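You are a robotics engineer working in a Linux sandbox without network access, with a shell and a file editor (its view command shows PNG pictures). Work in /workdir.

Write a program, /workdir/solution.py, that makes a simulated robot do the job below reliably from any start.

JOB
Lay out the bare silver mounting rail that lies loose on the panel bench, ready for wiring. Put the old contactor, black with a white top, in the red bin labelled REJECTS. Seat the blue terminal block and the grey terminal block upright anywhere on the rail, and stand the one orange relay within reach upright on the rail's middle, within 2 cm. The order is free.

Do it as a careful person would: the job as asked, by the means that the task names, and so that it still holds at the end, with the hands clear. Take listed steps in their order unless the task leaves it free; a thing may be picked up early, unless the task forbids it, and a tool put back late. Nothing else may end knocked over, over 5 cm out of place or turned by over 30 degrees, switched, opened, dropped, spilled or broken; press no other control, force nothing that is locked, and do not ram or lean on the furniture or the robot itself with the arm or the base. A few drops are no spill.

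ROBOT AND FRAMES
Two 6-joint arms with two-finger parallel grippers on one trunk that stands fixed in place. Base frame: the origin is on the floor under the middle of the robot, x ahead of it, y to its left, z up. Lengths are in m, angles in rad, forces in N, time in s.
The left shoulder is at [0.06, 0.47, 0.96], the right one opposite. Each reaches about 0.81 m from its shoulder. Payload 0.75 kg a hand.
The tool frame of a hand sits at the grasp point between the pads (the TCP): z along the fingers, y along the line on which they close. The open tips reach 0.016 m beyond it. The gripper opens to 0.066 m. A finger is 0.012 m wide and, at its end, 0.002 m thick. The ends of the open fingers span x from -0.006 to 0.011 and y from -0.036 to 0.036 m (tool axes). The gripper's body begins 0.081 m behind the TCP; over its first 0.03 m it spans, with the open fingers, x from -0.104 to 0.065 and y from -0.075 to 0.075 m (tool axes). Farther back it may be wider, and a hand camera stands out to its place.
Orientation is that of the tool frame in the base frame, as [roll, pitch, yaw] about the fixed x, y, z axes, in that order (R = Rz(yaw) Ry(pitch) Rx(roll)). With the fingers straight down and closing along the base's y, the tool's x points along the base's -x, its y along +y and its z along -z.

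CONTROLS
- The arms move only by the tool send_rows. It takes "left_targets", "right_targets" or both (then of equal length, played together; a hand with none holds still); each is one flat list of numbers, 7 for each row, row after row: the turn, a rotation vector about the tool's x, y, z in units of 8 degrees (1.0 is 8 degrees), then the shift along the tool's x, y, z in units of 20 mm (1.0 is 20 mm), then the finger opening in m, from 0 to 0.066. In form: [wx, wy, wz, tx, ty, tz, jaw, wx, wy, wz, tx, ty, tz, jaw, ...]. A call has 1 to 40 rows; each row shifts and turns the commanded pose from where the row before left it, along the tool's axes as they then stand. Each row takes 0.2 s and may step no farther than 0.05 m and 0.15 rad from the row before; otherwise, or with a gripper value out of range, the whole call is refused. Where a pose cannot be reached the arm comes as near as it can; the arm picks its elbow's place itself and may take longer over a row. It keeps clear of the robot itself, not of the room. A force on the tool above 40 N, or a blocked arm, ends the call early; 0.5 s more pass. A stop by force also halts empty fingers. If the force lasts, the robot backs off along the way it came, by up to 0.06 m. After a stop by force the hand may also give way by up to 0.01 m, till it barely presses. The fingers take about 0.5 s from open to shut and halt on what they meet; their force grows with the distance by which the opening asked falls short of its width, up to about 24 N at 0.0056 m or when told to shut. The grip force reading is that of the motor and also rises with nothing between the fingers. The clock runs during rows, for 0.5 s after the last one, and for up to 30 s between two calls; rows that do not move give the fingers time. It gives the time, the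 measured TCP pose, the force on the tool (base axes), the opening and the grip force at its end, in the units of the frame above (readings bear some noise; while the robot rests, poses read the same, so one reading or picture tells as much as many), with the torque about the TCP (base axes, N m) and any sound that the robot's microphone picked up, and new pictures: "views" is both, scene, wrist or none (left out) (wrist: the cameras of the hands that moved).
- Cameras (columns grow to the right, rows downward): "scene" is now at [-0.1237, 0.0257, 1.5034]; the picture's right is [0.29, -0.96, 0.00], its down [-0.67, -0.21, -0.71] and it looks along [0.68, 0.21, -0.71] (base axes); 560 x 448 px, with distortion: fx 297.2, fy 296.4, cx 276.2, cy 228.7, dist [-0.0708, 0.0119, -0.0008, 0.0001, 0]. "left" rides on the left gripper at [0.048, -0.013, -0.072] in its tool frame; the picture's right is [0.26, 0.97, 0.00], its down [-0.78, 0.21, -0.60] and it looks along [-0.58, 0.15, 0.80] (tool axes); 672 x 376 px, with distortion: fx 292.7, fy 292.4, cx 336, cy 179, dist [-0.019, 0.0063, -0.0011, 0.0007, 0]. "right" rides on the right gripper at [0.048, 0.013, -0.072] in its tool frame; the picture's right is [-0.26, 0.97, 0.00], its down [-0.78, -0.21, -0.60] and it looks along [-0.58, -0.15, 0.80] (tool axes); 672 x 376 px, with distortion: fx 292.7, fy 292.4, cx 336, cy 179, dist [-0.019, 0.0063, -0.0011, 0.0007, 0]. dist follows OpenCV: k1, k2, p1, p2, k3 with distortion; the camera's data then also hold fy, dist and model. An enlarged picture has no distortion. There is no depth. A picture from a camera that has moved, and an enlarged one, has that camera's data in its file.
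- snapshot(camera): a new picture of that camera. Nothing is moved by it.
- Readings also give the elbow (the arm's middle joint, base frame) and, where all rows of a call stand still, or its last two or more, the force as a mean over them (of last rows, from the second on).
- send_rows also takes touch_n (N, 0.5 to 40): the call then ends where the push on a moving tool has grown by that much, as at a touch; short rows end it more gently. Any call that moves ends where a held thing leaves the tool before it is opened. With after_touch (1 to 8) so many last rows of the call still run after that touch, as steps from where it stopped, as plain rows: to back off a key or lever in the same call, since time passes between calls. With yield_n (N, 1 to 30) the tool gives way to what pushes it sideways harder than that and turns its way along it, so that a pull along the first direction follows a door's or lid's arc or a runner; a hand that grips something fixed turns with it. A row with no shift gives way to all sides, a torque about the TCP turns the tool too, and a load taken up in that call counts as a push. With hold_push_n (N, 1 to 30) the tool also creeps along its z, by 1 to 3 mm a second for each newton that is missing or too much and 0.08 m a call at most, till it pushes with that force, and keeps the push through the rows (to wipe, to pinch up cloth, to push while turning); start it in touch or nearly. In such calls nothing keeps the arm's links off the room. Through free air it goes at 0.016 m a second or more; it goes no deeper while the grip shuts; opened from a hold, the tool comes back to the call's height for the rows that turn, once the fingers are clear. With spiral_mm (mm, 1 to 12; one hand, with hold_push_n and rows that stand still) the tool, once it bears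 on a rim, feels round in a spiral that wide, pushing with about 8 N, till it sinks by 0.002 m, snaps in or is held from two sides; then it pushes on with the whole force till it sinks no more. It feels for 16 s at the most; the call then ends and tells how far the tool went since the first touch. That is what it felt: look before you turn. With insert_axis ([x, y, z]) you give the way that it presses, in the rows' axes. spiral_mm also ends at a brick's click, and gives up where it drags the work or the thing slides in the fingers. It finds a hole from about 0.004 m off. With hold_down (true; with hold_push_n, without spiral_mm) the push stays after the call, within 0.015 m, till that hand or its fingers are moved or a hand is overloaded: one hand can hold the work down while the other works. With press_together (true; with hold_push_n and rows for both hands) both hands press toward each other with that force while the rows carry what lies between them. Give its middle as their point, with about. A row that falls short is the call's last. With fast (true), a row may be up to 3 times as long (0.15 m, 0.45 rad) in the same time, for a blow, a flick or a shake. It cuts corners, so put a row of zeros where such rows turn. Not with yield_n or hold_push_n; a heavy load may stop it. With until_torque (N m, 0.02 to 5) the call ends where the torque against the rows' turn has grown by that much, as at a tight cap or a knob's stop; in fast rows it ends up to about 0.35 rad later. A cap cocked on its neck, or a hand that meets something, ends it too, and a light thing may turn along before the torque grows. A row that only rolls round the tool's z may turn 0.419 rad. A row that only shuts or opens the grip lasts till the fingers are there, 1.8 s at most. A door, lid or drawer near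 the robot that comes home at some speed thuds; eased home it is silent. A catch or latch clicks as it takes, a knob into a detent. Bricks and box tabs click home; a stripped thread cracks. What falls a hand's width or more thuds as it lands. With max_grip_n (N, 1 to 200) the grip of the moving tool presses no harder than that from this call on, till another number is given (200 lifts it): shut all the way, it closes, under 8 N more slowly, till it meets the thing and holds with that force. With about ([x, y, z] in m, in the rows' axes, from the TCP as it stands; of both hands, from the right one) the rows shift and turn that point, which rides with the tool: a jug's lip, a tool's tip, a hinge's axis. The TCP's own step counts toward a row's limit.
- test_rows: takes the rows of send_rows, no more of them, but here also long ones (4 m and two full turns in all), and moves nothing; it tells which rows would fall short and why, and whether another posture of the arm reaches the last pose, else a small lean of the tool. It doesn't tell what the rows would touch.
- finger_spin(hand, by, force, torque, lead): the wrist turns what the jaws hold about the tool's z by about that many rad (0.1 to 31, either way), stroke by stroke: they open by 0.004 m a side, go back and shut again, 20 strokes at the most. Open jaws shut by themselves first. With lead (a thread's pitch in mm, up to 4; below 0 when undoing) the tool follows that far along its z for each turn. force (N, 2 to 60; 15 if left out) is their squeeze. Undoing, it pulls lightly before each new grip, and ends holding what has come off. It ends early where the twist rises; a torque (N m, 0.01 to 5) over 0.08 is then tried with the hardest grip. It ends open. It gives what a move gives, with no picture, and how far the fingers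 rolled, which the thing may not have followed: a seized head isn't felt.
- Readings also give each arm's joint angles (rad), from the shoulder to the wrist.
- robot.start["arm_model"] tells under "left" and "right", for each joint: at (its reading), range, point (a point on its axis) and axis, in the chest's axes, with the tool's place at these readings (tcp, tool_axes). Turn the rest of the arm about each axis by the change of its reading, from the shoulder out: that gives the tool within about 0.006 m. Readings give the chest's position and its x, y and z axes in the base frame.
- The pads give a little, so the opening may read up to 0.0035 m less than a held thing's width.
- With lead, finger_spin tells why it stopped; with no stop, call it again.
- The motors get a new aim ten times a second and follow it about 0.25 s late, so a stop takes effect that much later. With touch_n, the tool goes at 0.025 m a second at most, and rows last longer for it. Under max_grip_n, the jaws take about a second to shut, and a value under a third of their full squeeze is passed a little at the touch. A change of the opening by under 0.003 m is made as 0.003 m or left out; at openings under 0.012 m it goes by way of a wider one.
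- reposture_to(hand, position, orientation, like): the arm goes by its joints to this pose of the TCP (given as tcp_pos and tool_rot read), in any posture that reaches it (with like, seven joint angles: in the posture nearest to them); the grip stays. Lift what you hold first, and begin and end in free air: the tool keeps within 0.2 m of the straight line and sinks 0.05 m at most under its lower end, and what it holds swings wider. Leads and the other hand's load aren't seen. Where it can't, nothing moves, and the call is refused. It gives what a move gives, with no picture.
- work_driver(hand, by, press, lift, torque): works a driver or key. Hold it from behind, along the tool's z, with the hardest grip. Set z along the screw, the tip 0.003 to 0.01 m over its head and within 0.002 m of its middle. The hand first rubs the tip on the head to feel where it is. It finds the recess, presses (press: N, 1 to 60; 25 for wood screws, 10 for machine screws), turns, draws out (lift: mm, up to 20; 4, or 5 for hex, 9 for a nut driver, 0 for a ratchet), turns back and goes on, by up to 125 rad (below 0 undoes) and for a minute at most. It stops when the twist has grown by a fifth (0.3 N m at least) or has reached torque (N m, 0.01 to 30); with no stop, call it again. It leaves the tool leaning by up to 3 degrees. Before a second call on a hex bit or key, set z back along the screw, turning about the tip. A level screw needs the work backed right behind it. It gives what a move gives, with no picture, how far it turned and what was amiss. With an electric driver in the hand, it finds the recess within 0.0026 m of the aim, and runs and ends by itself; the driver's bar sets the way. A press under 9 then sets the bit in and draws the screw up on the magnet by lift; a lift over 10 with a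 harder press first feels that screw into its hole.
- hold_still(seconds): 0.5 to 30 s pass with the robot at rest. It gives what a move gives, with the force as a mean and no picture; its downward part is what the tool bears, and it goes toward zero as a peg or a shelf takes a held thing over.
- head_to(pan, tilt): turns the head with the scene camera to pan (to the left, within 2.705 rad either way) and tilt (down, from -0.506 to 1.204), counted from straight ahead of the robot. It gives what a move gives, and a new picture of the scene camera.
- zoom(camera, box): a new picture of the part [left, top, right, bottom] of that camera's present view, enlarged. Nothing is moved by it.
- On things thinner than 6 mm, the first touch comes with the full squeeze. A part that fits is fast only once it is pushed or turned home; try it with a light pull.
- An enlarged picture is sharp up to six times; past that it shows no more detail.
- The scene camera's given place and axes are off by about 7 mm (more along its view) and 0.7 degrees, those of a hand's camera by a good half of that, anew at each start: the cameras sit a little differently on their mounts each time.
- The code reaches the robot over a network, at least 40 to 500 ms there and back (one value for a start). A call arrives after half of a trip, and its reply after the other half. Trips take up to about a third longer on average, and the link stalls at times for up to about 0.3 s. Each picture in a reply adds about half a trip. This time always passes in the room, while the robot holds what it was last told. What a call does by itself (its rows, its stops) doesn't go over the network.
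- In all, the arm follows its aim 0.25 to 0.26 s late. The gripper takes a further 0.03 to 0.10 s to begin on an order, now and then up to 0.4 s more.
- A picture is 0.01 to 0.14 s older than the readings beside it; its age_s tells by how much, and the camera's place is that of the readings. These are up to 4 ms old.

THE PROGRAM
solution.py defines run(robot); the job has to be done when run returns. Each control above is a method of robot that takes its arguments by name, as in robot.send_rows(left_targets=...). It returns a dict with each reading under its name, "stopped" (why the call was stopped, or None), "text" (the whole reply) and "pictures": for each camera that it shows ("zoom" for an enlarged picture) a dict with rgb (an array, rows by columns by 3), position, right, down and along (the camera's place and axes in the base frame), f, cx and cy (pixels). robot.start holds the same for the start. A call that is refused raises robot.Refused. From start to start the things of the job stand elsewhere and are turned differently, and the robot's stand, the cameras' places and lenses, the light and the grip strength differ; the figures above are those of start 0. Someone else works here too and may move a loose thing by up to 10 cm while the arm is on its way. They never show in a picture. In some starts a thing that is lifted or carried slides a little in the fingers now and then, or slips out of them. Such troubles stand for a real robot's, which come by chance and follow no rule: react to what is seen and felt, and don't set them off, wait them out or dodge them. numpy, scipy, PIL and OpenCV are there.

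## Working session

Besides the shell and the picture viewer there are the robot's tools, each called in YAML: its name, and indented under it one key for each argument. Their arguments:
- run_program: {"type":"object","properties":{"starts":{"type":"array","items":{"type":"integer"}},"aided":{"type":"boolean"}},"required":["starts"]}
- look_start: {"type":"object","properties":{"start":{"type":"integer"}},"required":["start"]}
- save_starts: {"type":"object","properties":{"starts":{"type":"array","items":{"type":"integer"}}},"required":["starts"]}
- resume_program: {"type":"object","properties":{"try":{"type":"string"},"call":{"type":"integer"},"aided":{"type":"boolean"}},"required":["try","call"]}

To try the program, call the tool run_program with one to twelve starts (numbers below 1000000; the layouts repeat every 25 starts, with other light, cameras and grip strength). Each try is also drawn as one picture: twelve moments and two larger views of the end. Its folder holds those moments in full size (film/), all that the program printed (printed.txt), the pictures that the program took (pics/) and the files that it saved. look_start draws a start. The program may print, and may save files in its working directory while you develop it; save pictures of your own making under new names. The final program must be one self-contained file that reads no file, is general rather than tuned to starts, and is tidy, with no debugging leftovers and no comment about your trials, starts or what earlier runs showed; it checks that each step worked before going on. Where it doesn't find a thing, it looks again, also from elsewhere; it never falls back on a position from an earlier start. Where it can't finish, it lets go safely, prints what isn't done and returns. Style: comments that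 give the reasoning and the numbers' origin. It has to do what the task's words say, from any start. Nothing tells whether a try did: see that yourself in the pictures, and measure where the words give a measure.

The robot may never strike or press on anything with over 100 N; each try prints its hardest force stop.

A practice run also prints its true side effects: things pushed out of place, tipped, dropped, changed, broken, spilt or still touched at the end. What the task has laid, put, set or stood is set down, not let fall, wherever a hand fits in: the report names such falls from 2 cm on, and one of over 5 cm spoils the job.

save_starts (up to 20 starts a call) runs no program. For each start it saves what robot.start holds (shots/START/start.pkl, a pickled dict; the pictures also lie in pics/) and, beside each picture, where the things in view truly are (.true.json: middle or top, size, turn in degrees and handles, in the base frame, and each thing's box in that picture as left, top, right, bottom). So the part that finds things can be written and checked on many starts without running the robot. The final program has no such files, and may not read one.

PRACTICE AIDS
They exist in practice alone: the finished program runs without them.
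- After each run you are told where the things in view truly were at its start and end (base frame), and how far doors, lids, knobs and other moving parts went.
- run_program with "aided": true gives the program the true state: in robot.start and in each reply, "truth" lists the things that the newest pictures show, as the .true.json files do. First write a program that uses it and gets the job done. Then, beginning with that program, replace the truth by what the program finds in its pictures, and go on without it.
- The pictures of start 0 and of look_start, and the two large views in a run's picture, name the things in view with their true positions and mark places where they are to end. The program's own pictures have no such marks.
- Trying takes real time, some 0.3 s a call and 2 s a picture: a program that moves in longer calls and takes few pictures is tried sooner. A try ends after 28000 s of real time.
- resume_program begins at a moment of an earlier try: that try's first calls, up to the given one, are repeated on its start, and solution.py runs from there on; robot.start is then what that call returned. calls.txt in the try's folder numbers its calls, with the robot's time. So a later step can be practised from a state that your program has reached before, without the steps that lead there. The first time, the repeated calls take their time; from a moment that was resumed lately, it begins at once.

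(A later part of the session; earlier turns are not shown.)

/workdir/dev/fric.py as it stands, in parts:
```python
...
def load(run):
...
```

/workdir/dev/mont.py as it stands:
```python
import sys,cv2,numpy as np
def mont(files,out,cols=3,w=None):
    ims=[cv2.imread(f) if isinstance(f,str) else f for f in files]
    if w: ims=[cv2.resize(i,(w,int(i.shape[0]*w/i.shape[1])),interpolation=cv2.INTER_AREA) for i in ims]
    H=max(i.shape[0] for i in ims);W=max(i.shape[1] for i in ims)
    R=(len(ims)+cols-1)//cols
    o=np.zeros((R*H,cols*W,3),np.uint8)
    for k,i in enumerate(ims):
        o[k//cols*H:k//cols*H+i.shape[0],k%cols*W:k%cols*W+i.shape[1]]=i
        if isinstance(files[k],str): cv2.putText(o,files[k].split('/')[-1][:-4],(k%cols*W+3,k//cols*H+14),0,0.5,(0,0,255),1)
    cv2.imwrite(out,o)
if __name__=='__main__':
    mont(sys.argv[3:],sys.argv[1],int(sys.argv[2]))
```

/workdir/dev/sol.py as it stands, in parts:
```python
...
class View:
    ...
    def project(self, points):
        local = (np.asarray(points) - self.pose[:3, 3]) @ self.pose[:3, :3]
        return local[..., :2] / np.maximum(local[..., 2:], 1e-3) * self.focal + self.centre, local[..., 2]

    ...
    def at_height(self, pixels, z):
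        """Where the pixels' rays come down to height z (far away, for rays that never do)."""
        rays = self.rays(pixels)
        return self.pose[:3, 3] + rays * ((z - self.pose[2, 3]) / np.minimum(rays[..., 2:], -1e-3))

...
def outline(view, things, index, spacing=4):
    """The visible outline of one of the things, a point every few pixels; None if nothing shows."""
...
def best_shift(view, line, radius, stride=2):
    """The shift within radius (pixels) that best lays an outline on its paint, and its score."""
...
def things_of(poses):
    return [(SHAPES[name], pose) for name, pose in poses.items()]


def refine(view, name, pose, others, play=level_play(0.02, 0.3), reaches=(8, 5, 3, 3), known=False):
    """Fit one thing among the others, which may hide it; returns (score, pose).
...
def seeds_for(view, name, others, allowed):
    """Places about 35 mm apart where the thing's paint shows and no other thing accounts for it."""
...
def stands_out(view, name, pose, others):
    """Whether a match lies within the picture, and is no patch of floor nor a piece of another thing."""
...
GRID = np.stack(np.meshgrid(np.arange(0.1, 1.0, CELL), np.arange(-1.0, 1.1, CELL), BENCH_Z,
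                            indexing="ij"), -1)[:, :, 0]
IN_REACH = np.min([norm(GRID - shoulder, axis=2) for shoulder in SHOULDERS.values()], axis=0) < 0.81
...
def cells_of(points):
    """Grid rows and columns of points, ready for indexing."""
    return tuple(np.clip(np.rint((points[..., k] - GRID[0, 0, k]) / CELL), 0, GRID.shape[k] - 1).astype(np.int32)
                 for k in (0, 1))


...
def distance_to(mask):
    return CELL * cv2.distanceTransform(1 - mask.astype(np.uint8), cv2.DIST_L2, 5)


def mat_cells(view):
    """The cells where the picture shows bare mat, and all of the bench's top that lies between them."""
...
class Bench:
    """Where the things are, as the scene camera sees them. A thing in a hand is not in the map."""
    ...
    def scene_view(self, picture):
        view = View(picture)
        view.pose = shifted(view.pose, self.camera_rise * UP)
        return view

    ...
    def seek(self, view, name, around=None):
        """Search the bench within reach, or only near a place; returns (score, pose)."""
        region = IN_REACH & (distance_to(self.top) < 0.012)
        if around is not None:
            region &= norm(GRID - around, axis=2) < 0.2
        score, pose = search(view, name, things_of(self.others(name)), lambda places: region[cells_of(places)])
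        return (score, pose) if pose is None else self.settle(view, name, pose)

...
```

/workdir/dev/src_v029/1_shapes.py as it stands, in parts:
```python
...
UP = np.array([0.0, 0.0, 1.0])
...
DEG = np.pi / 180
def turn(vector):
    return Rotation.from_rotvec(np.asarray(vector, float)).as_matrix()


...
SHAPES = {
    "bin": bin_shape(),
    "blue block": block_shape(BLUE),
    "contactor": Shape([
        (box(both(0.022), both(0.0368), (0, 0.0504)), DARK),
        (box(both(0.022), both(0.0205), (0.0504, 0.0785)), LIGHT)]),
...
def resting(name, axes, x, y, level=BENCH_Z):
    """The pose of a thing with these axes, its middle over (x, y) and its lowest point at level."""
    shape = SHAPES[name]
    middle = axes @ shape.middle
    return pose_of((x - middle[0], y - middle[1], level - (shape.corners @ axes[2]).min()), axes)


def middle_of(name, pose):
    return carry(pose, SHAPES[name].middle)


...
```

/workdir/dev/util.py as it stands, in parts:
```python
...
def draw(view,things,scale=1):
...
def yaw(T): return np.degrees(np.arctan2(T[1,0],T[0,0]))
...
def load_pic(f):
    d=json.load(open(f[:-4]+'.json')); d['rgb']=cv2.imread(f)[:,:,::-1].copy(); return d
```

```bash
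cd /workdir; cat src/4_hand.py
```

```text
# ---------------------------------------------------------------- arms and hands

UPPER_ARM, FOREARM, WRIST_TO_TCP = 0.306, 0.300, 0.2       # from the robot's arm model
FULL_REACH = 0.597       # shoulder to wrist, just short of a straight elbow
EASY_REACH = 0.57        # not exceeded on the way; beyond it the force reading grows fast (see stairs)
LOADED_REACH = 0.545     # beyond it, a shoulder that lifts the contactor may read 40 N; lowering reads little
MOST_BEND = 2.1          # of the wrist, whose end is at 2.2
OPEN = 0.066
NARROWEST_HOLD = 0.009   # fingers that read less hold nothing: the thinnest part is 16 mm
CARRY_STEP, FREE_STEP, FINE_STEP = 0.02, 0.03, 0.008        # longest shift in one row
HIGH = 1.08              # at this height the hand passes over everything, however it leans
FEWEST_POINTS = 14       # of outline (one every 4 pixels), for a thing to serve as a landmark
TRAVEL_GAP = 0.035       # kept from all things on the way; more than the map's and arms' errors

# The soft joints stick: each moves only while its command leads it by enough. For the arm's swing,
# shoulder and elbow, these are first guesses of the leads at which they move backward and forward;
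# every move measures them anew. The shoulder bears most, and its band spans 30 mm at the tool.
BREAKAWAY = np.array([[-0.003, -0.045, -0.014], [0.003, -0.002, 0.004]])
WIDEST_BAND = np.array([0.014, 0.07, 0.026])
MOST_LEAD = np.array([0.04, 0.11, 0.05])
TAKE_UP = np.array([0.006, 0.014, 0.008])       # change of lead in one row; fits the row's 0.05 m
SAG = {"contactor": np.array([[0, 0.02, 0.008], [0, 0.008, 0.004]])}    # shift under its 4 N; the rest are light
MOST_STOPS = 8           # in one move; each go gains some way, even if it is stopped
STRETCHED = 1.05         # elbow angle (wrist 0.525 m out) below which friction alone may read over 30 N


class Slipped(Exception):
    """The held thing has left the fingers, so there is no use in trying the step again."""


def persistent(move):
    """For moves through free air. Friction alone may stop them (see Hand.stairs): they are taken up again."""
    @wraps(move)
    def again(*args):
        for _ in range(MOST_STOPS):
            try:
                return move(*args)
            except Trouble as trouble:
                print(f"Going on, though {trouble}.")
        return move(*args)
    return again


def skin(xs, ys, zs):
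    """Points on the surface of a box, at most 18 mm apart."""
    grid = np.array(box(*(np.linspace(low, high, int((high - low) / 0.018) + 2) for low, high in (xs, ys, zs))))
    return grid[((grid == grid.min(0)) | (grid == grid.max(0))).any(1)]


# The gripper in the tool frame, from the given spans and from pictures of it: housing, side bracket,
# wrist, and the camera (wide enough for either hand's).
HAND_BODY = np.concatenate([
    skin(both(0.025), both(0.08), (-0.11, -0.075)),
    skin((-0.115, -0.06), both(0.025), (-0.145, -0.095)),
    skin((-0.06, 0.025), both(0.03), (-0.17, -0.12)),
    skin((0.042, 0.066), both(0.025), (-0.092, -0.068))])


def hand_gaps(tools, opening, obstacles):
    """For a stack of tool poses, the least room about the fingers and about the gripper's body."""
    fingers = carry(tools, np.concatenate([
        np.linspace(*solid.reshape(2, -1, 3)[:, :4], 3).reshape(-1, 3) for solid in finger_shape(opening).solids]))
    body = carry(tools, HAND_BODY)
    # Height is known best, so fingertips may come closer to the bench than to a thing. The body's
    # points are sparse and its size is less sure, hence its 8 mm of allowance.
    return (np.minimum(obstacles.gap(fingers), 3 * (fingers[..., 2] - BENCH_Z - 0.0015)).min(1),
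            np.minimum(obstacles.gap(body), body[..., 2] - BENCH_Z).min(1) - 0.008)


def backed(tools, distance):
    """Tool poses drawn back along the fingers."""
    return tools @ pose_of((0, 0, -distance))


def along(path, places):
    """Poses at fractional indices of a path."""
    index = np.minimum(places.astype(int), len(path) - 2)
    hops, shares = inv(path[index]) @ path[index + 1], (places - index)[:, None]
    hops[:, :3, :3], hops[:, :3, 3] = turn(shares * turn_vector(hops)), shares * hops[:, :3, 3]
    return path[index] @ hops


def spread(lengths, shares):
    """The fractional indices at which a path with hops of these lengths has run these shares."""
    marks = np.concatenate([[0], np.cumsum(lengths + 1e-9)])
    return np.interp(shares * marks[-1], marks, np.arange(len(marks)))


def paced(path, step):
    """Poses a row apart along a path, from its start on, setting off and arriving gently."""
    hops = inv(path[:-1]) @ path[1:]
    # A turn of 0.11 rad counts as one step, which keeps within the 0.15 rad allowed.
    lengths = np.maximum(norm(hops[:, :3, 3], axis=1) / step, norm(turn_vector(hops), axis=1) / 0.11)
    count = int(lengths.sum()) + 3
    speeds = np.minimum(np.minimum(np.arange(count + 1), count + 1 - np.arange(count + 1)) / 3, 1)
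    return along(path, spread(lengths, np.cumsum(speeds) / speeds.sum()))


class Hand:
    """One arm. Its poses are those of the real hand in the bench's map, not the readings."""

    def __init__(self, robot, side, bench):
        self.robot, self.side, self.bench = robot, side, bench
        self.shoulder = SHOULDERS[side]
        sign = np.sign(self.shoulder[1])
        # Parked, the arm is out of the scene camera's way; the gate leads there round the shoulder.
        self.gate = pose_of((0.38, 0.47 * sign, 1.14), FINGERS_DOWN)
        self.parking = pose_of((0.2, 0.77 * sign, 1.14), tool_axes(65 * DEG * sign, 0))
        self.error = np.eye(4)       # from reading to map, in axes that turn with the arm
        self.opening = OPEN
        self.held = None             # name of the thing in the fingers
        self.grip = None             # its pose in the tool frame
        self.breakaway = BREAKAWAY.copy()
        self.note(robot.start)
        self.view = View(robot.start["pictures"][side])          # the newest picture
        self.mount = inv(self.reading) @ self.view.pose
        self.anchor()

    def note(self, reply):
        self.reading = pose_of(reply[f"{self.side}_tcp_pos"],
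                               Rotation.from_euler("xyz", reply[f"{self.side}_tool_rot"]).as_matrix())
        self.width = reply[f"{self.side}_width"]
        self.joints = reply[f"{self.side}_joint angles"]

    # ------------------------------------------------------------ readings, map and reach

    def arm_frames(self, tools):
        """Frames at the TCP whose x points away from the shoulder; the arm's sag is steady in them."""
        outward = np.arctan2(tools[..., 1, 3] - self.shoulder[1], tools[..., 0, 3] - self.shoulder[0])
        frames = tools.copy()
        frames[..., :3, :3] = turn(outward[..., None] * UP)
        return frames

    @property
    def pose(self):
        frame = self.arm_frames(self.reading)
        return frame @ self.error @ inv(frame) @ self.reading

    def readings_for(self, tools):
        """The inverse of pose. The frames depend on the answer, so it takes a few rounds."""
        readings = tools
        for _ in range(3):
            frames = self.arm_frames(readings)
            readings = frames @ inv(self.error) @ inv(frames) @ tools
        return readings

    def wrist_of(self, tools):
        """From the shoulder to the wrist, as the readings will have it."""
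        return backed(self.readings_for(tools), WRIST_TO_TCP)[..., :3, 3] - self.shoulder

    def within_reach(self, tools, reach=FULL_REACH):
        """The poses, each drawn level toward the shoulder as far as it takes to reach it."""
        wrist = self.wrist_of(tools)
        most = np.sqrt(np.maximum(np.minimum(reach, FULL_REACH) ** 2 - wrist[..., 2] ** 2, 0))[..., None]
        tools = tools.copy()
        tools[..., :2, 3] -= wrist[..., :2] * np.maximum(1 - most / norm(wrist[..., :2], axis=-1, keepdims=True), 0)
        return tools

    def raised(self, pose, height, reach=EASY_REACH):
        """The pose at least this high. An arm that is stretched already swings up and stretches no more."""
        return self.within_reach(shifted(pose, max(height - pose[2, 3], 0) * UP), max(norm(self.wrist_of(pose)), reach))

    @property
    def easy_reach(self):
        return LOADED_REACH - 0.01 if self.held in SAG else EASY_REACH

    def lifted(self, height):
        """Where the hand gets to if it rises from here to this height."""
        return self.raised(self.pose, height, self.easy_reach)

    def arm_angles(self, readings):
        """Swing to the left, and downward pitch of shoulder and elbow, for poses as they are read."""
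        x, y, z = np.moveaxis(backed(readings, WRIST_TO_TCP)[..., :3, 3] - self.shoulder, -1, 0)
        cosine = (x * x + y * y + z * z - UPPER_ARM ** 2 - FOREARM ** 2) / (2 * UPPER_ARM * FOREARM)
        elbow = np.arccos(np.clip(cosine, -1, 1))
        rise = np.arctan2(z, np.hypot(x, y)) + np.arctan2(FOREARM * np.sin(elbow), UPPER_ARM + FOREARM * np.cos(elbow))
        return np.stack([np.arctan2(y, x), -rise, elbow], -1)

    def forearm(self, swing, shoulder, elbow):
        """The frame at the wrist whose x lies along the forearm."""
        return (pose_of(self.shoulder, turn(swing * UP) @ turn((0, shoulder, 0)))
                @ pose_of((UPPER_ARM, 0, 0), turn((0, elbow, 0))) @ pose_of((FOREARM, 0, 0)))

    def wrist_angles(self, tools):
        """Roll, bend and spin of the wrist for a stack of poses."""
        readings = self.readings_for(tools)
        swing, shoulder, elbow = self.arm_angles(readings).T
        forearms = Rotation.from_euler("ZY", np.column_stack([swing, shoulder + elbow]))
        return (forearms.inv() * Rotation.from_matrix(readings[:, :3, :3] @ turn((0, -np.pi / 2, 0)))).as_euler("XYX").T

    def wrist_allows(self, tools):
        """Whether each pose is short of the joints' ends (3.05 and 2.2 rad) and of a straight wrist."""
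        roll, bend, spin = np.abs(self.wrist_angles(tools))
        return (roll < 2.2) & (bend > 0.2) & (bend < MOST_BEND) & (spin < 2.9)

    def glide(self, start, end):
        """Close poses from start to end, within reach and never through the wrist's dead angle.

        Where the wrist cannot swing the leaning hand round, the fingers point more nearly down midway.
        """
        ends = np.array([start, end])
        angles = Rotation.from_matrix(ends[:, :3, :3] @ FINGERS_DOWN).as_euler("ZYX") * (1, -1, 1)
        about = self.arm_angles(ends)[:, 0] - self.wrist_angles(ends)[2]
        angles[:, 0] = about + wrap(angles[:, 0] - about)
        count = int(max(norm((end - start)[:3, 3]) / 0.01, np.abs(angles[1] - angles[0]).max() / 0.05)) + 2
        midway = np.minimum(3 * (0.5 - np.abs(np.linspace(-0.5, 0.5, count))), 1)
        reach = np.maximum(np.linspace(*norm(self.wrist_of(ends), axis=1), count), self.easy_reach)
        for easing in (0, 0.5, 1):
            eased = np.linspace(*angles, count) * (1 - easing * midway[:, None] * (0, 1, 1))
            path = self.within_reach(np.array([pose_of(place, tool_axes(*three)) for place, three in
                                               zip(np.linspace(*ends[:, :3, 3], count), eased)]), reach)
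            if self.wrist_allows(path).all() or not self.wrist_allows(ends).all():
                break
        return path

    def stairs(self, path, rise):
        """Split a path of readings into legs that the stretched arm can follow.

        When shoulder and elbow move in opposite senses, their friction adds up in the force reading,
        and a nearly straight arm magnifies it past the 40 N at which moves stop. So there they take
        turns, the one that lifts going first: the hand strays upward only, by rise at the most.
        """
        angles = self.arm_angles(path)
        _, shoulder, elbow = np.diff(angles, axis=0).T
        stretched = np.flatnonzero(np.minimum(angles[:-1, 2], angles[1:, 2]) < STRETCHED)
        if np.abs(elbow * (shoulder * elbow < 0))[stretched].sum() < 0.005:
            return [path]
        first, last = stretched[0], stretched[-1] + 1
        lifts = (FOREARM * np.maximum(np.abs(elbow), 2 * np.abs(shoulder)))[first:last]
        landings = first + spread(lifts, np.linspace(0, 1, int(lifts.sum() / rise) + 2))
        legs, half = [path[:first + 1]], max(last - first, 4)
        for stair in zip(landings, landings[1:]):
            piece = along(path, np.linspace(*stair, 2 * half + 1))
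            angles = self.arm_angles(piece)
            change = angles[-1, 1:] - angles[0, 1:]
            angles[:, 1:] = angles[0, 1:] + change * np.clip(np.linspace(0, 2, len(piece))[:, None] - (change > 0), 0, 1)
            piece[:, :3, 3] = [self.forearm(*three)[:3, 3] for three in angles] + WRIST_TO_TCP * piece[:, :3, 2]
            legs += [piece[:half + 1], piece[half:]]
        return [leg for leg in legs + [path[last:]] if len(leg) > 1]

    def led(self, reading, lead):
        """The pose with swing, shoulder and elbow turned on by lead, and the wrist kept off its end."""
        angles = self.arm_angles(reading)
        hand = inv(self.forearm(*angles)) @ reading
        excess = max(np.arccos(np.clip(hand[0, 2], -1, 1)) - MOST_BEND, 0)
        eased = pose_of(axes=turn(excess / np.sin(MOST_BEND + excess) * np.cross(hand[:3, 2], (1, 0, 0))))
        return self.forearm(*angles + lead) @ eased @ hand

    @property
    def lead(self):
        return wrap(self.arm_angles(self.command) - self.arm_angles(self.reading))

    # ------------------------------------------------------------ moving

    def anchor(self):
        """Rows count from the commanded pose, which no reading tells. So command one that holds the arm still."""
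        self.command = self.led(self.reading, self.breakaway.mean(0))
        try:
            self.note(self.robot.reposture_to(
                hand=self.side, position=self.command[:3, 3].tolist(), like=list(self.joints),
                orientation=Rotation.from_matrix(self.command[:3, :3]).as_euler("xyz").tolist()))
        except self.robot.Refused:
            self.command = self.reading        # off by the joints' give at most, which the moves learn

    def send(self, commands, **options):
        """Play commanded poses, one a row; returns the last reply."""
        for first in range(0, len(commands), 40):              # the most rows in a call
            poses = np.array([self.command, *commands[first:first + 40]])
            hops = inv(poses[:-1]) @ poses[1:]
            rows = np.column_stack([turn_vector(hops) / (8 * DEG), hops[:, :3, 3] / 0.02, [self.opening] * len(hops)])
            try:
                reply = self.robot.send_rows(**{f"{self.side}_targets": rows.ravel().tolist()}, **options)
            except self.robot.Refused as refusal:
                raise Trouble(f"the {self.side} arm refused a move ({refusal})") from refusal
            self.note(reply)
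            # A row out of reach ends the call too. The joints' give accounts for 0.07 m at the most.
            cut_short = (reply["stopped"] or "out of reach" in reply["text"]
                         or norm((poses[-1] - self.reading)[:3, 3]) > 0.09)
            self.command = poses[-1]
            if cut_short:
                self.anchor()
            if self.held and self.width < NARROWEST_HOLD:
                raise Slipped(f"the {self.held} slipped out")
            if cut_short:
                raise Trouble(f"the {self.side} arm {'was stopped' if reply['stopped'] else 'fell short'}")
        return reply

    def follow(self, legs, step, touching=False):
        """Go along legs of close readings, leading each joint by what it takes to move it its way."""
        lead = wanted = self.lead
        wrist_lead = inv(self.led(self.reading, lead)) @ self.command       # small, and simply kept
        commands, joints = [], np.arange(3)
        last_ways, turned_at = np.zeros(3), np.full(3, np.inf)
        for leg in legs:
            poses = paced(leg, step)
            angles = self.arm_angles(poses)
            for index, pose in enumerate(poses):
                ahead = angles[index:] - angles[index]
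                ahead[np.abs(ahead) < 0.0015] = 0              # under a millimetre is no reason to reverse
                ways = np.sign(ahead[(ahead != 0).argmax(0), joints])
                wanted = np.where(ways, self.breakaway[(ways > 0).astype(int), joints], wanted)
                if angles[index, 2] < STRETCHED and ways[1] != ways[2]:
                    # The joint that waits leans the same way as the other, which makes the force read
                    # least. The shoulder stays within its band. Beside a lifting shoulder, which bears
                    # most, the elbow is led past its band's unsure edge, by 3 mm at the hand.
                    idle, busy = (2, 1) if abs(ahead[:, 1]).max() > abs(ahead[:, 2]).max() else (1, 2)
                    ways[idle] = 0
                    wanted[idle] = np.interp(ways[busy] * idle / 2, (-1, 1), self.breakaway[:, idle])
                    wanted[2] -= 0.01 * (ways[1] < 0)
                turned_at = np.where(ways * last_ways < 0, angles[index], turned_at)
                last_ways = np.where(ways, ways, last_ways)
                while True:
                    change = np.clip(wanted - lead, -TAKE_UP, TAKE_UP)
                    # The elbow crosses its narrow band at once, so it waits for the shoulder to get half way.
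                    short_of_half = np.sign(change[1]) * (self.breakaway[:, 1].mean() - lead[1] - change[1]) > 0.004
                    if angles[index, 2] < STRETCHED and change[1] * change[2] > 1e-9 and short_of_half:
                        change[2] = 0
                    lead = lead + change
                    commands.append(self.led(pose, lead) @ wrist_lead)
                    # At a leg's ends the hand waits for the whole take-up.
                    if 0 < index < len(poses) - 1 or np.allclose(lead, wanted):
                        break
        reply = self.send(commands)
        if not touching:
            self.learn(last_ways, self.lead - lead, np.abs(angles[-1] - turned_at))
        return reply

    def learn(self, ways, misses, runs):
        """Correct the breakaway leads by what each joint missed its last run by."""
        # After a short last run, a joint may be ahead merely because it trailed in the run before.
        for joint in np.flatnonzero((ways != 0) & (ways * misses > -runs)):
            edges, way = self.breakaway[:, joint], int(ways[joint] > 0)
            edges[way] += misses[joint]
            edges[1 - way] = edges[way] - ways[joint] * np.clip(edges[1] - edges[0], 0, WIDEST_BAND[joint])
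        self.breakaway = np.clip(self.breakaway, -MOST_LEAD, MOST_LEAD)

    def go(self, *poses, step=None, touching=False):
        step = step or (CARRY_STEP if self.held else FREE_STEP)
        stops = [self.pose, *poses]
        paths = [self.readings_for(self.glide(a, b)) for a, b in zip(stops, stops[1:])
                 if a is stops[0] or not np.allclose(a, b)]
        paths[0][0] = self.reading
        return self.follow([leg for path in paths for leg in self.stairs(path, 1.5 * step)], step, touching)

    def is_at(self, pose, slack):
        """Whether the hand is within slack (along the base's x, y, z) and 2 degrees of a pose."""
        return norm((self.pose - pose)[:3, 3] / slack) < 1 and angle_between(self.pose, pose) < 2 * DEG

    @persistent
    def home_in(self, pose, slack):
        """Go to a pose and make up for what the soft joints miss it by: 2 mm a move, at best."""
        for _ in range(4):
            if self.is_at(pose, slack):
                break
            # Once the wrist is right, it is left alone.
            right = angle_between(self.pose, pose) < 1.5 * DEG
            self.go(pose_of(pose[:3, 3], self.pose[:3, :3]) if right else pose, step=FINE_STEP)

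    def gaps(self, tools, obstacles):
        """The least room about the hand and what it holds, for a stack of poses."""
        gaps = np.minimum(*hand_gaps(tools, round(self.width, 3), obstacles))
        if self.held:
            load = carry(tools @ self.grip, SHAPES[self.held].frame)
            gaps = np.minimum(gaps, np.minimum(obstacles.gap(load), load[..., 2] - BENCH_Z).min(1))
        return gaps

    def lifted_clear(self, pose, gap):
        """The pose, raised till there is this much room about the hand."""
        poses = np.array([self.raised(pose, pose[2, 3] + rise) for rise in np.arange(0, 0.2, 0.005)])
        return poses[np.argmax(np.minimum(self.gaps(poses, self.bench.obstacles()), gap))]

    @persistent
    def travel(self, pose):
        """Up, across and down to a pose, no higher than it takes to keep clear."""
        obstacles, ends = self.bench.obstacles(), np.array([self.pose, pose])
        end_gaps = self.gaps(ends, obstacles)
        for height in np.linspace(min(ends[:, 2, 3].min(), HIGH), HIGH + 0.05, 25):
            over = self.lifted(height), self.raised(pose, height)
            across = self.glide(*over)
            # Near either end the room may shrink to what there is at that end.
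            wanted = end_gaps + 0.4 * norm(across[:, None, :2, 3] - ends[:, :2, 3], axis=2) - 0.003
            if (self.gaps(across, obstacles) >= np.minimum(wanted.min(1), TRAVEL_GAP)).all():
                break
        self.go(*over, pose)

    @persistent
    def withdraw(self):
        """Back out along the fingers and upward, till the readings show that it has happened."""
        start = self.pose
        for _ in range(3):
            self.go(shifted(backed(start, 0.01 if self.held else 0.035), 0.02 * UP), step=FINE_STEP)
            if (self.pose - start)[2, 3] > 0.016:
                break

    def is_parked(self):
        return norm((self.reading - self.parking)[:3, 3]) < 0.08

    def come_out(self, pose):
        """Travel to a pose over the bench; from the parking place, by the gate and from above."""
        try:
            if self.is_parked():
                return self.go(self.gate, self.raised(pose, HIGH), pose)
        except Trouble as trouble:
            print(f"Going on, though {trouble}.")
        return self.travel(pose)

    @persistent
    def park(self):
        if not self.is_parked():
            start = self.pose
            by_gate = [self.gate] if abs(start[1, 3]) < 0.55 or start[2, 3] < HIGH else []
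            self.go(self.lifted(HIGH), *by_gate, self.parking)

    def hold(self, name, grip=None):
        """Note what is in the fingers from now on (None for nothing)."""
        self.breakaway = self.breakaway + SAG.get(self.held, 0) - SAG.get(name, 0)
        self.held, self.grip = name, grip

    @persistent
    def set_fingers(self, opening):
        self.opening = opening
        self.send([self.command] * 4)

    # ------------------------------------------------------------ seeing

    def picture(self):
        """A new picture of the hand camera, with the camera's pose in the tool frame."""
        self.view = View(self.send([self.command], views="wrist")["pictures"][self.side], close=True)
        self.view.pose = self.mount
        return self.view

    def calibrate(self):
        """The camera sits some millimetres off its given place: find it by the open fingers."""
        view = self.picture()
        fingers = [(finger_shape(round(self.width, 4)), np.eye(4))]
        fit(view, fingers, {"camera": free_play(0.004, 0.001)}, (30, 20, 10, 6, 3))
        if agreement(view, fingers, 0)[0] > LIKELY:
            self.mount = view.pose

    def find_grip(self, view):
        """Fit the held thing in the tool frame, since it may have slid; returns the agreement."""
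        shape, to_tool = SHAPES[self.held], inv(self.pose)
        others = [(finger_shape(round(self.width, 4)), np.eye(4))]
        others += [(other, to_tool @ pose) for other, pose in things_of(self.bench.poses)]
        # Flat between the pads, it can shift along them and swing about their axis, but little else.
        play = np.array([0.006, 0.002, 0.006, 0.02, 0.15, 0.02])
        best = refine(view, self.held, self.grip, others, play, (14, 8, 5, 3, 3))
        unmoved = best[0]
        if unmoved < 0.88:
            # Try it swung, and nearer or farther; its shift across the picture is sought for each.
            middle, axes = middle_of(self.held, self.grip) * (1, 0, 1), levelled(self.grip, (0, 1, 0))
            away, guesses = (middle - view.pose[:3, 3]) * (1, 0, 1), []
            for swing in np.arange(-45, 46, 9) * DEG:
                for share in (-0.1, 0, 0.1, 0.2):
                    guess = pose_of(middle + share * away, turn((0, swing, 0)) @ axes) @ pose_of(-shape.middle)
                    line = outline(view, [(shape, guess)] + others[:1], 0)
                    if line is not None:
                        guesses.append((*best_shift(view, line, 80, 4), guess))
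            for shift, _, guess in sorted(guesses, key=lambda guess: -guess[1])[:6]:
                guess = fit(view, [(shape, guess)] + others, {0: play}, (), [0], shift=shift)[0][1]
                found = refine(view, self.held, guess, others, play, (16, 10, 6, 3, 3))
                if found[0] > max(best[0], unmoved + 0.08) and abs(middle_of(self.held, found[1])[1]) < 0.003:
                    best = found
        if best[0] > LIKELY - 0.1:
            self.grip = best[1]
        return best[0]

    def things_around(self, pose):
        """The mapped things, then the fingers and what they hold with the hand at a pose."""
        things = things_of(self.bench.poses) + [(finger_shape(round(self.width, 4)), pose)]
        return things + ([(SHAPES[self.held], pose @ self.grip)] if self.held else [])

    def outlines_from(self, view, pose):
        """Set the view to the hand at a pose; returns the outlines of the mapped things that would show."""
        view.pose, things = pose @ self.mount, self.things_around(pose)
        lines = {name: outline(view, things, k) for k, name in enumerate(self.bench.poses)}
        return {name: line for name, line in lines.items() if line}

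    def vantage(self, pose, name):
        """A clear pose from which a thing shows well: this one, else drawn in and aside to see past the load."""
        ways = [(0, 0, 0)] + [(-back, side * back, 0) for back in (0.04, 0.07, 0.1) for side in (1, -1)]
        best = (-1, None)
        for way in ways @ self.arm_frames(pose)[:3, :3].T:
            choice = self.lifted_clear(shifted(pose, way), 0.025)
            line = self.outlines_from(copy(self.view), choice).get(name)
            count = len(line.points) if line and self.wrist_allows(choice[None]).all() else 0
            best = max(best, (count, choice), key=lambda found: found[0])
            if count >= 2 * FEWEST_POINTS:
                break
        return best[1]

    def look(self, focus=None, far=False, strict=False, least=LIKELY):
        """Find the hand in the map by its camera, chiefly by the focus; returns the view if that worked.

        From afar the estimate may be off by 40 mm and 6 degrees (the errors of the scene camera and
        of the arm together); after a first look, by a few millimetres. It is trouble if the focus is
        not where the map has it, or, when strict, any other thing near it. With no focus in view,
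        the thing that shows best stands in for it.
        """
        view = self.picture()
        if self.held:
            self.find_grip(view)
        names, guess = list(self.bench.poses), self.pose
        first, lines = self.things_around(guess), self.outlines_from(view, guess)
        riding, pivot = range(len(names), len(first)), guess[:3, 3]
        counts = {name: len(line.points) for name, line in lines.items()}
        if max(counts.values(), default=0) < FEWEST_POINTS:
            return None
        chief = names.index(focus if counts.get(focus, 0) >= FEWEST_POINTS else max(counts, key=counts.get))
        depth = np.median(view.project(carry(first[chief][1], lines[names[chief]].points))[1])
        radius = int(view.focal[0] * (0.045 if far else 0.015) / depth)
        shifts = [None]
        shifts.insert(0 if far else 1, best_shift(view, lines[names[chief]], radius, 2 + radius // 40)[0])
        camera_play = {"camera": free_play(0.012, 0.04) if far else free_play(0.004, 0.012)}
        play = {**camera_play, **{k: level_play(0.002, 0.03) for k in range(len(names))}}
        fits = []
        for shift in shifts:
            view.pose, things = guess @ self.mount, first
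            if shift is not None:
                things = fit(view, things, camera_play, (12,), [chief], riding, pivot, shift)
            things = fit(view, things, play, (20, 12, 8, 5, 3, 3)[0 if far else 1:], None, riding, pivot)
            matches = {name: agreement(view, things, k) for k, name in enumerate(names)}
            scores = {name: score for name, (score, count) in matches.items()
                      if count >= (FEWEST_POINTS // 2 if name == names[chief] else 2 * FEWEST_POINTS)}
            fits.append((scores.get(names[chief], 0) + np.mean([*scores.values()] or [0]), scores, things, view.pose))
            if fits[-1][0] > 2 * SURE:
                break
        _, scores, things, view.pose = max(fits, key=lambda found: found[0])
        if scores.get(names[chief], 0) < least:
            if names[chief] == focus:
                raise Trouble(f"the {focus} is not where it was")
            return None
        for name, score in scores.items():
            if strict and score < 0.3 and norm(self.bench.poses[name][:3, 3] - pivot) < 0.25:
                raise Trouble(f"the {name} is not where it was")
        frame = self.arm_frames(self.reading)
        self.error = inv(frame) @ view.pose @ inv(self.mount) @ inv(self.reading) @ frame
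        self.bench.poses.update({name: things[names.index(name)][1] for name in scores if scores[name] > LIKELY})
        return view
```

```bash
cd /workdir; cat src/1_shapes.py | sed -n 1,227p; cat > dev/t32.py <<'E'
from util import *
np.set_printoptions(precision=3)
d='../runs/029_start301/pics/'
b=Bench(type('R',(),{'start':{'head pan, tilt':[0,0]}})); b.poses,b.top,b.clutter,b.camera_rise=pickle.load(open('m301.pkl','rb'))
ims=[]
for f in ('030','031','036'):
    v=b.scene_view(load_pic(d+f+'_zoom.png'))
    others=things_of(b.others('contactor'))
    s,p=b.seek(v,'contactor',b.poses['contactor'][:3,3])
    print(f,s,None if p is None else (p[:3,3],yaw(p)))
    for y in range(0,360,15):
        s2,p2=refine(v,'contactor',resting('contactor',turn(y*DEG*UP),0.335,-0.111),others)
        if s2>0.5: print('   ',y,round(s2,2),p2[:3,3],round(yaw(p2)),stands_out(v,'contactor',p2,others))
    if p is not None:
        im=draw(v,[(SHAPES['contactor'],p)]+others,4); c=(v.project(middle_of('contactor',p))[0]*4).astype(int)
        ims.append(cv2.getRectSubPix(im,(500,500),tuple(map(float,c))))
cv2.imwrite('o.png',np.hstack(ims))
E
cd dev; OMP_NUM_THREADS=1 python t32.py
```

```text
"""Lay out a mounting rail: contactor into the rejects bin, relay and two terminal blocks onto the rail.

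How it works
- Every part is known by its shape and colours. Its pose is found by laying the shape's outline on
  the colour edges of a picture.
- The scene camera gives a map of the bench. The arms' readings are millimetres and degrees off, so
  close to the work the hand camera finds the hand itself in that map, and the last steps of a grasp
  or a set-down go by what it sees.
- A planner picks hand, grasp and goal so that the arm reaches and the hand stays clear. What one
  grasp cannot do (too far, or fallen over) is done by way of a free spot on the bench.
- After each move the bench is surveyed anew, and the next move follows from what is seen.

Units are m and rad; poses are 4 x 4 matrices in the base frame.
"""
from collections import namedtuple
from copy import copy
from functools import lru_cache, wraps

import cv2
import numpy as np
from numpy.linalg import inv, norm
from scipy.spatial import ConvexHull
from scipy.spatial.transform import Rotation

# ---------------------------------------------------------------- geometry

UP = np.array([0.0, 0.0, 1.0])
FINGERS_DOWN = np.diag([-1.0, 1.0, -1.0])
DEG = np.pi / 180


def turn(vector):
    return Rotation.from_rotvec(np.asarray(vector, float)).as_matrix()


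def turn_vector(matrix):
    return Rotation.from_matrix(matrix[..., :3, :3]).as_rotvec()


def pose_of(place=(0, 0, 0), axes=np.eye(3)):
    pose = np.eye(4)
    pose[:3, :3], pose[:3, 3] = axes, place
    return pose


def shifted(pose, by):
    return pose_of(by) @ pose


def carry(pose, points):
    """Points given in the frame of a pose (or of a stack of poses), in the base frame."""
    pose = np.asarray(pose)
    if pose.ndim == 2:
        return np.asarray(points) @ pose[:3, :3].T + pose[:3, 3]
    return np.asarray(points) @ pose[:, :3, :3].transpose(0, 2, 1) + pose[:, None, :3, 3]


def angle_between(a, b):
    return norm(turn_vector(a[:3, :3].T @ b[:3, :3]))


def lean_of(pose):
    """Angle between a thing's own up and the vertical."""
    return np.arccos(np.clip(pose[..., 2, 2], -1, 1))


def levelled(pose, up=UP):
    """A thing's axes, turned the least that makes one of them parallel to up."""
    axes = pose[:3, :3]
    nearest = max([*axes.T, *-axes.T], key=lambda axis: axis @ up)
    return Rotation.align_vectors([up], [nearest])[0].as_matrix() @ axes


def wrap(angle):
    return (angle + np.pi) % (2 * np.pi) - np.pi


def ramp(value, zero, one):
    return np.clip((value - zero) / (one - zero), 0, 1)


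def tool_axes(heading, tilt, roll=0.0):
    """Fingers down, then swung by tilt toward heading. With tilt > 0 the hand camera is underneath."""
    return Rotation.from_euler("ZYX", [heading, -tilt, roll]).as_matrix() @ FINGERS_DOWN


# ---------------------------------------------------------------- shapes

BLUE, ORANGE, RED, LIGHT, DARK, TEAL = range(6)


class Shape:
    """A rigid thing made of convex solids of one paint each.

    Only the first `traced` solids give outline edges; the rest merely hide what is behind them.
    """

    def __init__(self, solids, traced=None):
        self.solids = [np.array(corners, float) for corners, _ in solids]
        self.paints = [paint for _, paint in solids]
        self.faces, ends, edge_paints = [], [], []
        for index, (corners, paint) in enumerate(zip(self.solids, self.paints)):
            planes = ConvexHull(corners).equations
            planes = planes[np.unique(np.round(planes, 5) + 0.0, axis=0, return_index=True)[1]]
            self.faces.append(planes)
            if traced is None or index < traced:
                # Two corners that share two faces are the ends of an edge.
                on = (np.abs(corners @ planes[:, :3].T + planes[:, 3]) < 1e-6).astype(int)
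                pairs = np.argwhere(np.triu(on @ on.T >= 2, 1))
                ends.extend(corners[pairs])
                edge_paints.extend([paint] * len(pairs))
        self.edges, self.edge_paints = np.array(ends), np.array(edge_paints)
        self.corners = np.concatenate(self.solids)
        self.middle = (self.corners.min(0) + self.corners.max(0)) / 2
        self.radius = norm(self.corners - self.middle, axis=1).max()
        # Points along the edges, for clearance tests.
        self.frame = np.unique(np.round(np.concatenate(
            [np.linspace(a, b, int(norm(b - a) / 0.015) + 2) for a, b in self.edges]), 3), axis=0)


def both(value):
    return -value, value


def box(xs, ys, zs):
    return [(x, y, z) for x in xs for y in ys for z in zs]


def bevelled(x, y, bevel, z):
    """The corners of a level rectangle with its four corners cut off."""
    return [(a * (x - cut), b * (y - bevel + cut), z)
            for a in (1, -1) for b in (1, -1) for cut in (0, bevel)]


def block_shape(paint):
    return Shape([(box(both(0.028), both(0.008), (0, 0.0276))
                   + box(both(0.016), both(0.008), (0.0437,)), paint)])


def rail_shape():
    """A 35 x 7.5 mm top-hat rail that lies on its web, so things stand on its two flanges."""
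    def strips(ys, zs, paint):
        return [(box(both(0.0997), side * np.array(ys), zs), paint) for side in (1, -1)]

    # From outside its shiny walls mirror the mat, so they count as mat and give no outline.
    return Shape([(box(both(0.0997), both(0.0122), (0, 0.001)), LIGHT)]
                 + strips((0.0118, 0.0124), (0.001, 0.0062), LIGHT) + strips((0.0118, 0.0175), (0.0062, 0.0072), LIGHT)
                 + strips((0.0124, 0.0132), (0, 0.0062), TEAL), traced=5)


def bin_shape():
    """Two side walls, back, floor, the low front lip (toward -y) and the hook at the back."""
    profile = [(0.0803, 0), (0.0803, 0.069), (-0.0616, 0.069), (-0.0879, 0.031), (-0.0803, 0)]
    solids = [[(side * x, y, z) for x in (0.0685, 0.0725) for y, z in profile] for side in (1, -1)]
    solids += [box(both(0.0725), (0.0755, 0.0803), (0, 0.069)),
               box(both(0.0725), both(0.0803), (0, 0.003)),
               [(x, y + wall, z) for x in both(0.0725) for y, z in profile[3:] for wall in (0, 0.004)],
               box(both(0.0596), (0.0803, 0.0905), (0.058, 0.0685))]
    return Shape([(corners, RED) for corners in solids])


@lru_cache(maxsize=None)
def finger_shape(opening):
    """Both fingers in the tool frame: their last 31 mm exactly, the rest as a generous hull."""
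    tip = ((-0.0009, 0.0091), (0.0, 0.001), (0.0161,))
    waist = ((-0.012, 0.0152), (0.0031, 0.0152), (-0.015,))
    root = ((-0.024, 0.030), (0.004, 0.036), (-0.048, -0.064))
    return Shape([([(x, side * (opening / 2 + y), z) for x, y, z in box(*a) + box(*b)], DARK)
                  for a, b in ((tip, waist), (waist, root)) for side in (1, -1)], traced=2)


# The parts' dimensions, measured from enlarged pictures. Each origin is the middle of the foot.
SHAPES = {
    "bin": bin_shape(),
    "blue block": block_shape(BLUE),
    "contactor": Shape([
        (box(both(0.022), both(0.0368), (0, 0.0504)), DARK),
        (box(both(0.022), both(0.0205), (0.0504, 0.0785)), LIGHT)]),
    "relay": Shape([
        (bevelled(0.0175, 0.0175, 0.0005, 0) + bevelled(0.0175, 0.0175, 0.0005, 0.0106), DARK),
        (bevelled(0.0175, 0.0175, 0.003, 0.0106) + bevelled(0.0175, 0.0175, 0.003, 0.052)
         + bevelled(0.0151, 0.0151, 0.003, 0.0542), ORANGE)]),
    "rail": rail_shape(),
    "grey block": block_shape(LIGHT),
}
BASES = {"contactor": "bin", "relay": "rail", "grey block": "rail", "blue block": "rail"}    # where each goes
BLOCKS = ("grey block", "blue block")
BENCH_Z = 0.86        # height of the panel bench's top
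RAIL_TOP = 0.0075     # the flanges, above the bench
BIN_FLOOR = 0.003     # the bin's floor, above the bench

# The ways a thing can rest: the turn from upright, and after which turn about the vertical it
# looks the same again. Upright comes first.
Rest = namedtuple("Rest", "axes period")
UPRIGHT, ON_Y, ON_X, UPENDED = (turn(v) for v in
                                ((0, 0, 0), (np.pi / 2, 0, 0), (0, np.pi / 2, 0), (np.pi, 0, 0)))
SLANTED = turn((120 * DEG, 0, 0))        # the contactor, tipped on till its narrower top bears too
OBLONG_RESTS = [Rest(UPRIGHT, np.pi), Rest(ON_Y, 2 * np.pi), Rest(ON_X, 2 * np.pi), Rest(UPENDED, np.pi)]
RESTS = {
    "bin": [Rest(UPRIGHT, 2 * np.pi)],
    "rail": [Rest(UPRIGHT, np.pi)],
    "relay": [Rest(UPRIGHT, np.pi / 2), Rest(ON_Y, 2 * np.pi), Rest(UPENDED, np.pi / 2)],
    "contactor": OBLONG_RESTS + [Rest(SLANTED, 2 * np.pi)],
    "blue block": OBLONG_RESTS, "grey block": OBLONG_RESTS,
}


def resting(name, axes, x, y, level=BENCH_Z):
    """The pose of a thing with these axes, its middle over (x, y) and its lowest point at level."""
    shape = SHAPES[name]
    middle = axes @ shape.middle
    return pose_of((x - middle[0], y - middle[1], level - (shape.corners @ axes[2]).min()), axes)


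def middle_of(name, pose):
    return carry(pose, SHAPES[name].middle)


def lowest_of(name, pose):
    return carry(pose, SHAPES[name].corners)[:, 2].min()


def apart(name, pose, other):
    """How far a thing's corners lie from those at another pose; turns that look alike count for nothing."""
    corners = SHAPES[name].corners
    return norm(carry(pose, corners)[:, None] - carry(other, corners), axis=2).min(1).max()

030 0.46153846153846156 (array([ 0.337, -0.102,  0.868]), np.float64(132.7461045548521))
    30 0.88 [ 0.333 -0.112  0.86 ] 54 True
    45 0.86 [ 0.333 -0.112  0.86 ] 54 True
    60 0.86 [ 0.333 -0.112  0.86 ] 54 True
    75 0.86 [ 0.333 -0.112  0.86 ] 55 True
    210 0.88 [ 0.333 -0.112  0.86 ] -126 True
    225 0.86 [ 0.333 -0.112  0.86 ] -126 True
    240 0.86 [ 0.333 -0.112  0.86 ] -126 True
    255 0.86 [ 0.333 -0.112  0.86 ] -125 True
031 0.2857142857142857 (array([ 0.346, -0.122,  0.86 ]), np.float64(54.68909122993044))
    45 0.79 [ 0.332 -0.112  0.86 ] 54 True
    60 0.79 [ 0.332 -0.112  0.86 ] 54 True
    225 0.79 [ 0.332 -0.112  0.86 ] -126 True
    240 0.79 [ 0.332 -0.112  0.86 ] -126 True
036 0.3578545828478052 (array([ 0.397, -0.148,  0.904]), np.float64(-126.96126192145205))
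    30 0.92 [ 0.331 -0.11   0.86 ] 54 True
    45 0.92 [ 0.331 -0.11   0.86 ] 54 True
    60 0.92 [ 0.331 -0.11   0.86 ] 54 True
    75 0.92 [ 0.331 -0.11   0.86 ] 54 True
    210 0.92 [ 0.331 -0.11   0.86 ] -126 True
    225 0.92 [ 0.331 -0.11   0.86 ] -126 True
    240 0.92 [ 0.331 -0.11   0.86 ] -126 True
    255 0.92 [ 0.331 -0.11   0.86 ] -126 True
```

View /workdir/dev/o.png

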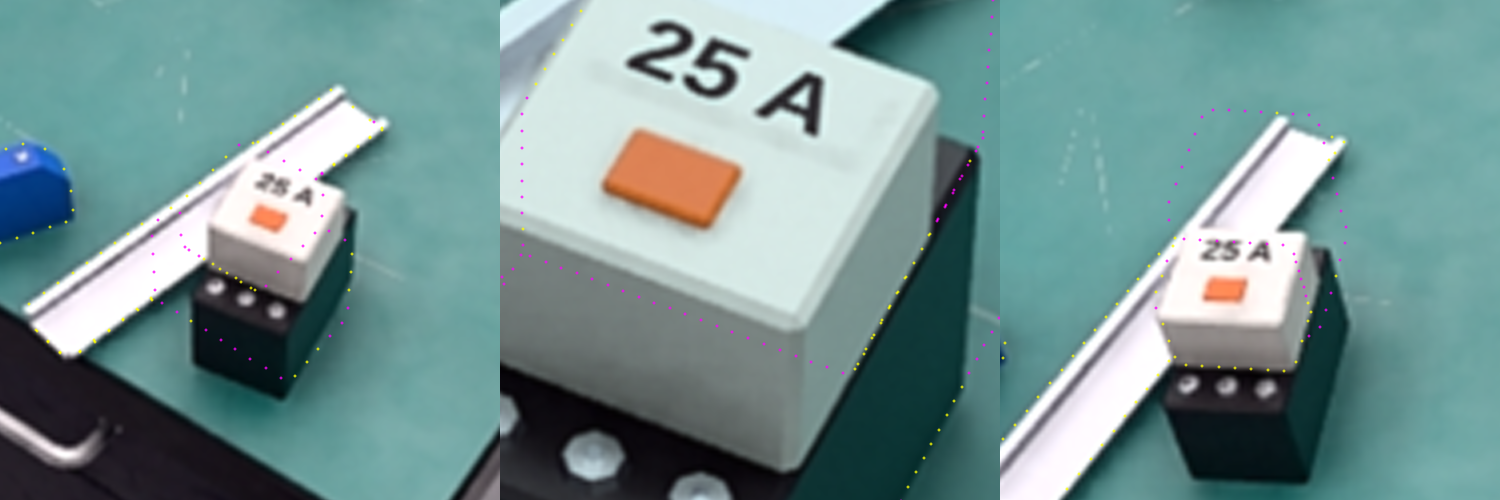

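```bash
cd /workdir; cat > dev/t33.py <<'E'
from util import *
np.set_printoptions(precision=3)
d='../runs/029_start301/pics/'
b=Bench(type('R',(),{'start':{'head pan, tilt':[0,0]}})); b.poses,b.top,b.clutter,b.camera_rise=pickle.load(open('m301.pkl','rb'))
name='contactor'; shape=SHAPES[name]
for f in ('030','036'):
    view=v=b.scene_view(load_pic(d+f+'_zoom.png'))
    others=things_of(b.others('contactor'))
    region = IN_REACH & (distance_to(b.top) < 0.012)&(norm(GRID - b.poses[name][:3,3], axis=2) < 0.2)
    seeds=seeds_for(v,'contactor',others,lambda pl: region[cells_of(pl)])
    print(f,[s[:2] for s in seeds])
    for seed in seeds:
        scale = view.focal[0] / view.project(seed)[1]; radius=int(scale*0.035)+2
        for y in np.arange(0,180,15)*DEG:
            axes=turn(y*UP); pose=resting(name,axes,*seed[:2]); line=outline(view,[(shape,pose)],0,spacing=3)
            shift,score=best_shift(view,line,radius,stride=max(2,radius//12))
            middle=middle_of(name,pose); place=view.at_height(view.project(middle)[0]+shift,middle[2])
            s2,p2=refine(v,name,resting(name,axes,*place[:2]),others)
            print('  ',round(y/DEG),radius,shift,round(score,2),place[:2],'->',round(s2,2),p2[:2,3],round(yaw(p2)))
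E
cd dev; OMP_NUM_THREADS=1 python t33.py
```

```text
030 [array([ 0.348, -0.132])]
   0 22 [-10   8] 0.36 [ 0.334 -0.111] -> 0.44 [ 0.329 -0.112] -4
   15 22 [-12   4] 0.41 [ 0.343 -0.109] -> 0.31 [ 0.339 -0.109] 16
   30 22 [-8  8] 0.48 [ 0.333 -0.114] -> 0.88 [ 0.333 -0.112] 54
   45 22 [-10   8] 0.67 [ 0.334 -0.111] -> 0.88 [ 0.333 -0.112] 54
   60 22 [-10  10] 0.67 [ 0.329 -0.11 ] -> 0.86 [ 0.333 -0.112] 54
   75 22 [-14   8] 0.45 [ 0.335 -0.104] -> 0.86 [ 0.333 -0.112] 55
   90 22 [-16   8] 0.45 [ 0.335 -0.101] -> 0.39 [ 0.333 -0.099] 93
   105 22 [-18   8] 0.36 [ 0.336 -0.098] -> 0.35 [ 0.338 -0.098] 102
   120 22 [-14   2] 0.37 [ 0.348 -0.107] -> 0.41 [ 0.343 -0.104] 126
   135 22 [-14   4] 0.46 [ 0.343 -0.106] -> 0.47 [ 0.343 -0.102] 139
   150 22 [-14   4] 0.47 [ 0.343 -0.106] -> 0.42 [ 0.344 -0.102] 141
   165 22 [-10   6] 0.37 [ 0.338 -0.112] -> 0.26 [ 0.333 -0.109] 171
036 [array([ 0.347, -0.13 ]), array([ 0.566, -0.198])]
   0 25 [-8 16] 0.35 [ 0.325 -0.108] -> 0.37 [ 0.328 -0.109] -1
   15 25 [-10  12] 0.34 [ 0.334 -0.109] -> 0.28 [ 0.334 -0.106] 16
   30 25 [-10  14] 0.47 [ 0.33  -0.107] -> 0.92 [ 0.331 -0.11 ] 54
   45 25 [-8 14] 0.67 [ 0.329 -0.11 ] -> 0.92 [ 0.331 -0.11 ] 54
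   60 25 [-8 12] 0.67 [ 0.332 -0.111] -> 0.92 [ 0.331 -0.11 ] 54
   75 25 [-14  14] 0.43 [ 0.334 -0.102] -> 0.92 [ 0.331 -0.11 ] 54
   90 25 [-16  18] 0.4 [ 0.328 -0.097] -> 0.34 [ 0.33  -0.102] 85
   105 25 [-18  14] 0.39 [ 0.337 -0.097] -> 0.31 [ 0.332 -0.096] 112
   120 25 [-16  10] 0.37 [ 0.342 -0.102] -> 0.38 [ 0.336 -0.103] 122
   135 25 [-14  10] 0.42 [ 0.34  -0.105] -> 0.37 [ 0.34  -0.101] 138
   150 25 [-14  12] 0.38 [ 0.337 -0.104] -> 0.36 [ 0.339 -0.102] 142
   165 25 [-10  10] 0.42 [ 0.337 -0.11 ] -> 0.3 [ 0.333 -0.11 ] 170
   0 21 [ 6 -8] 0.17 [ 0.581 -0.216] -> 0.0 [ 0.59  -0.221] -3
   15 21 [2 4] 0.25 [ 0.554 -0.197] -> 0.0 [ 0.54  -0.191] 8
   30 21 [  6 -10] 0.24 [ 0.587 -0.218] -> 0.0 [ 0.59 -0.22] 24
   45 21 [  2 -10] 0.24 [ 0.591 -0.211] -> 0.0 [ 0.594 -0.218] 40
   60 21 [  4 -10] 0.21 [ 0.589 -0.215] -> 0.0 [ 0.605 -0.214] 67
   75 21 [  0 -12] 0.31 [ 0.598 -0.21 ] -> 0.0 [ 0.607 -0.211] 75
   90 21 [4 6] 0.23 [ 0.547 -0.198] -> 0.0 [ 0.537 -0.194] 78
   105 21 [2 4] 0.25 [ 0.554 -0.197] -> 0.0 [ 0.536 -0.196] 88
   120 21 [4 8] 0.25 [ 0.541 -0.196] -> 0.0 [ 0.541 -0.192] 119
   135 21 [4 8] 0.26 [ 0.541 -0.196] -> 0.0 [ 0.538 -0.19 ] 143
   150 21 [2 8] 0.17 [ 0.543 -0.193] -> 0.0 [ 0.536 -0.194] 164
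   165 21 [8 8] 0.22 [ 0.538 -0.202] -> 0.0 [ 0.536 -0.193] 168
```

```bash
cd /workdir; cat > dev/t34.py <<'E'
from util import *
d='../runs/029_start301/pics/'
b=Bench(type('R',(),{'start':{'head pan, tilt':[0,0]}})); b.poses,b.top,b.clutter,b.camera_rise=pickle.load(open('m301.pkl','rb'))
print(distance_to(b.top)[cells_of(np.array([[0.333,-0.112,0]]))])
v=b.scene_view(load_pic(d+'018_scene.png')); bare,top=mat_cells(v)
im=np.zeros(GRID.shape[:2]+(3,),np.uint8); im[...,0]=b.top*120; im[...,1]=bare*160; im[...,2]=IN_REACH*60
im[cells_of(np.array([[0.333,-0.112,0]]))]=255
cv2.imwrite('o.png',cv2.resize(im[::-1,::-1],None,fx=2,fy=2,interpolation=cv2.INTER_NEAREST))
E
cd dev; OMP_NUM_THREADS=1 python t34.py
```

```text
[0.]
```

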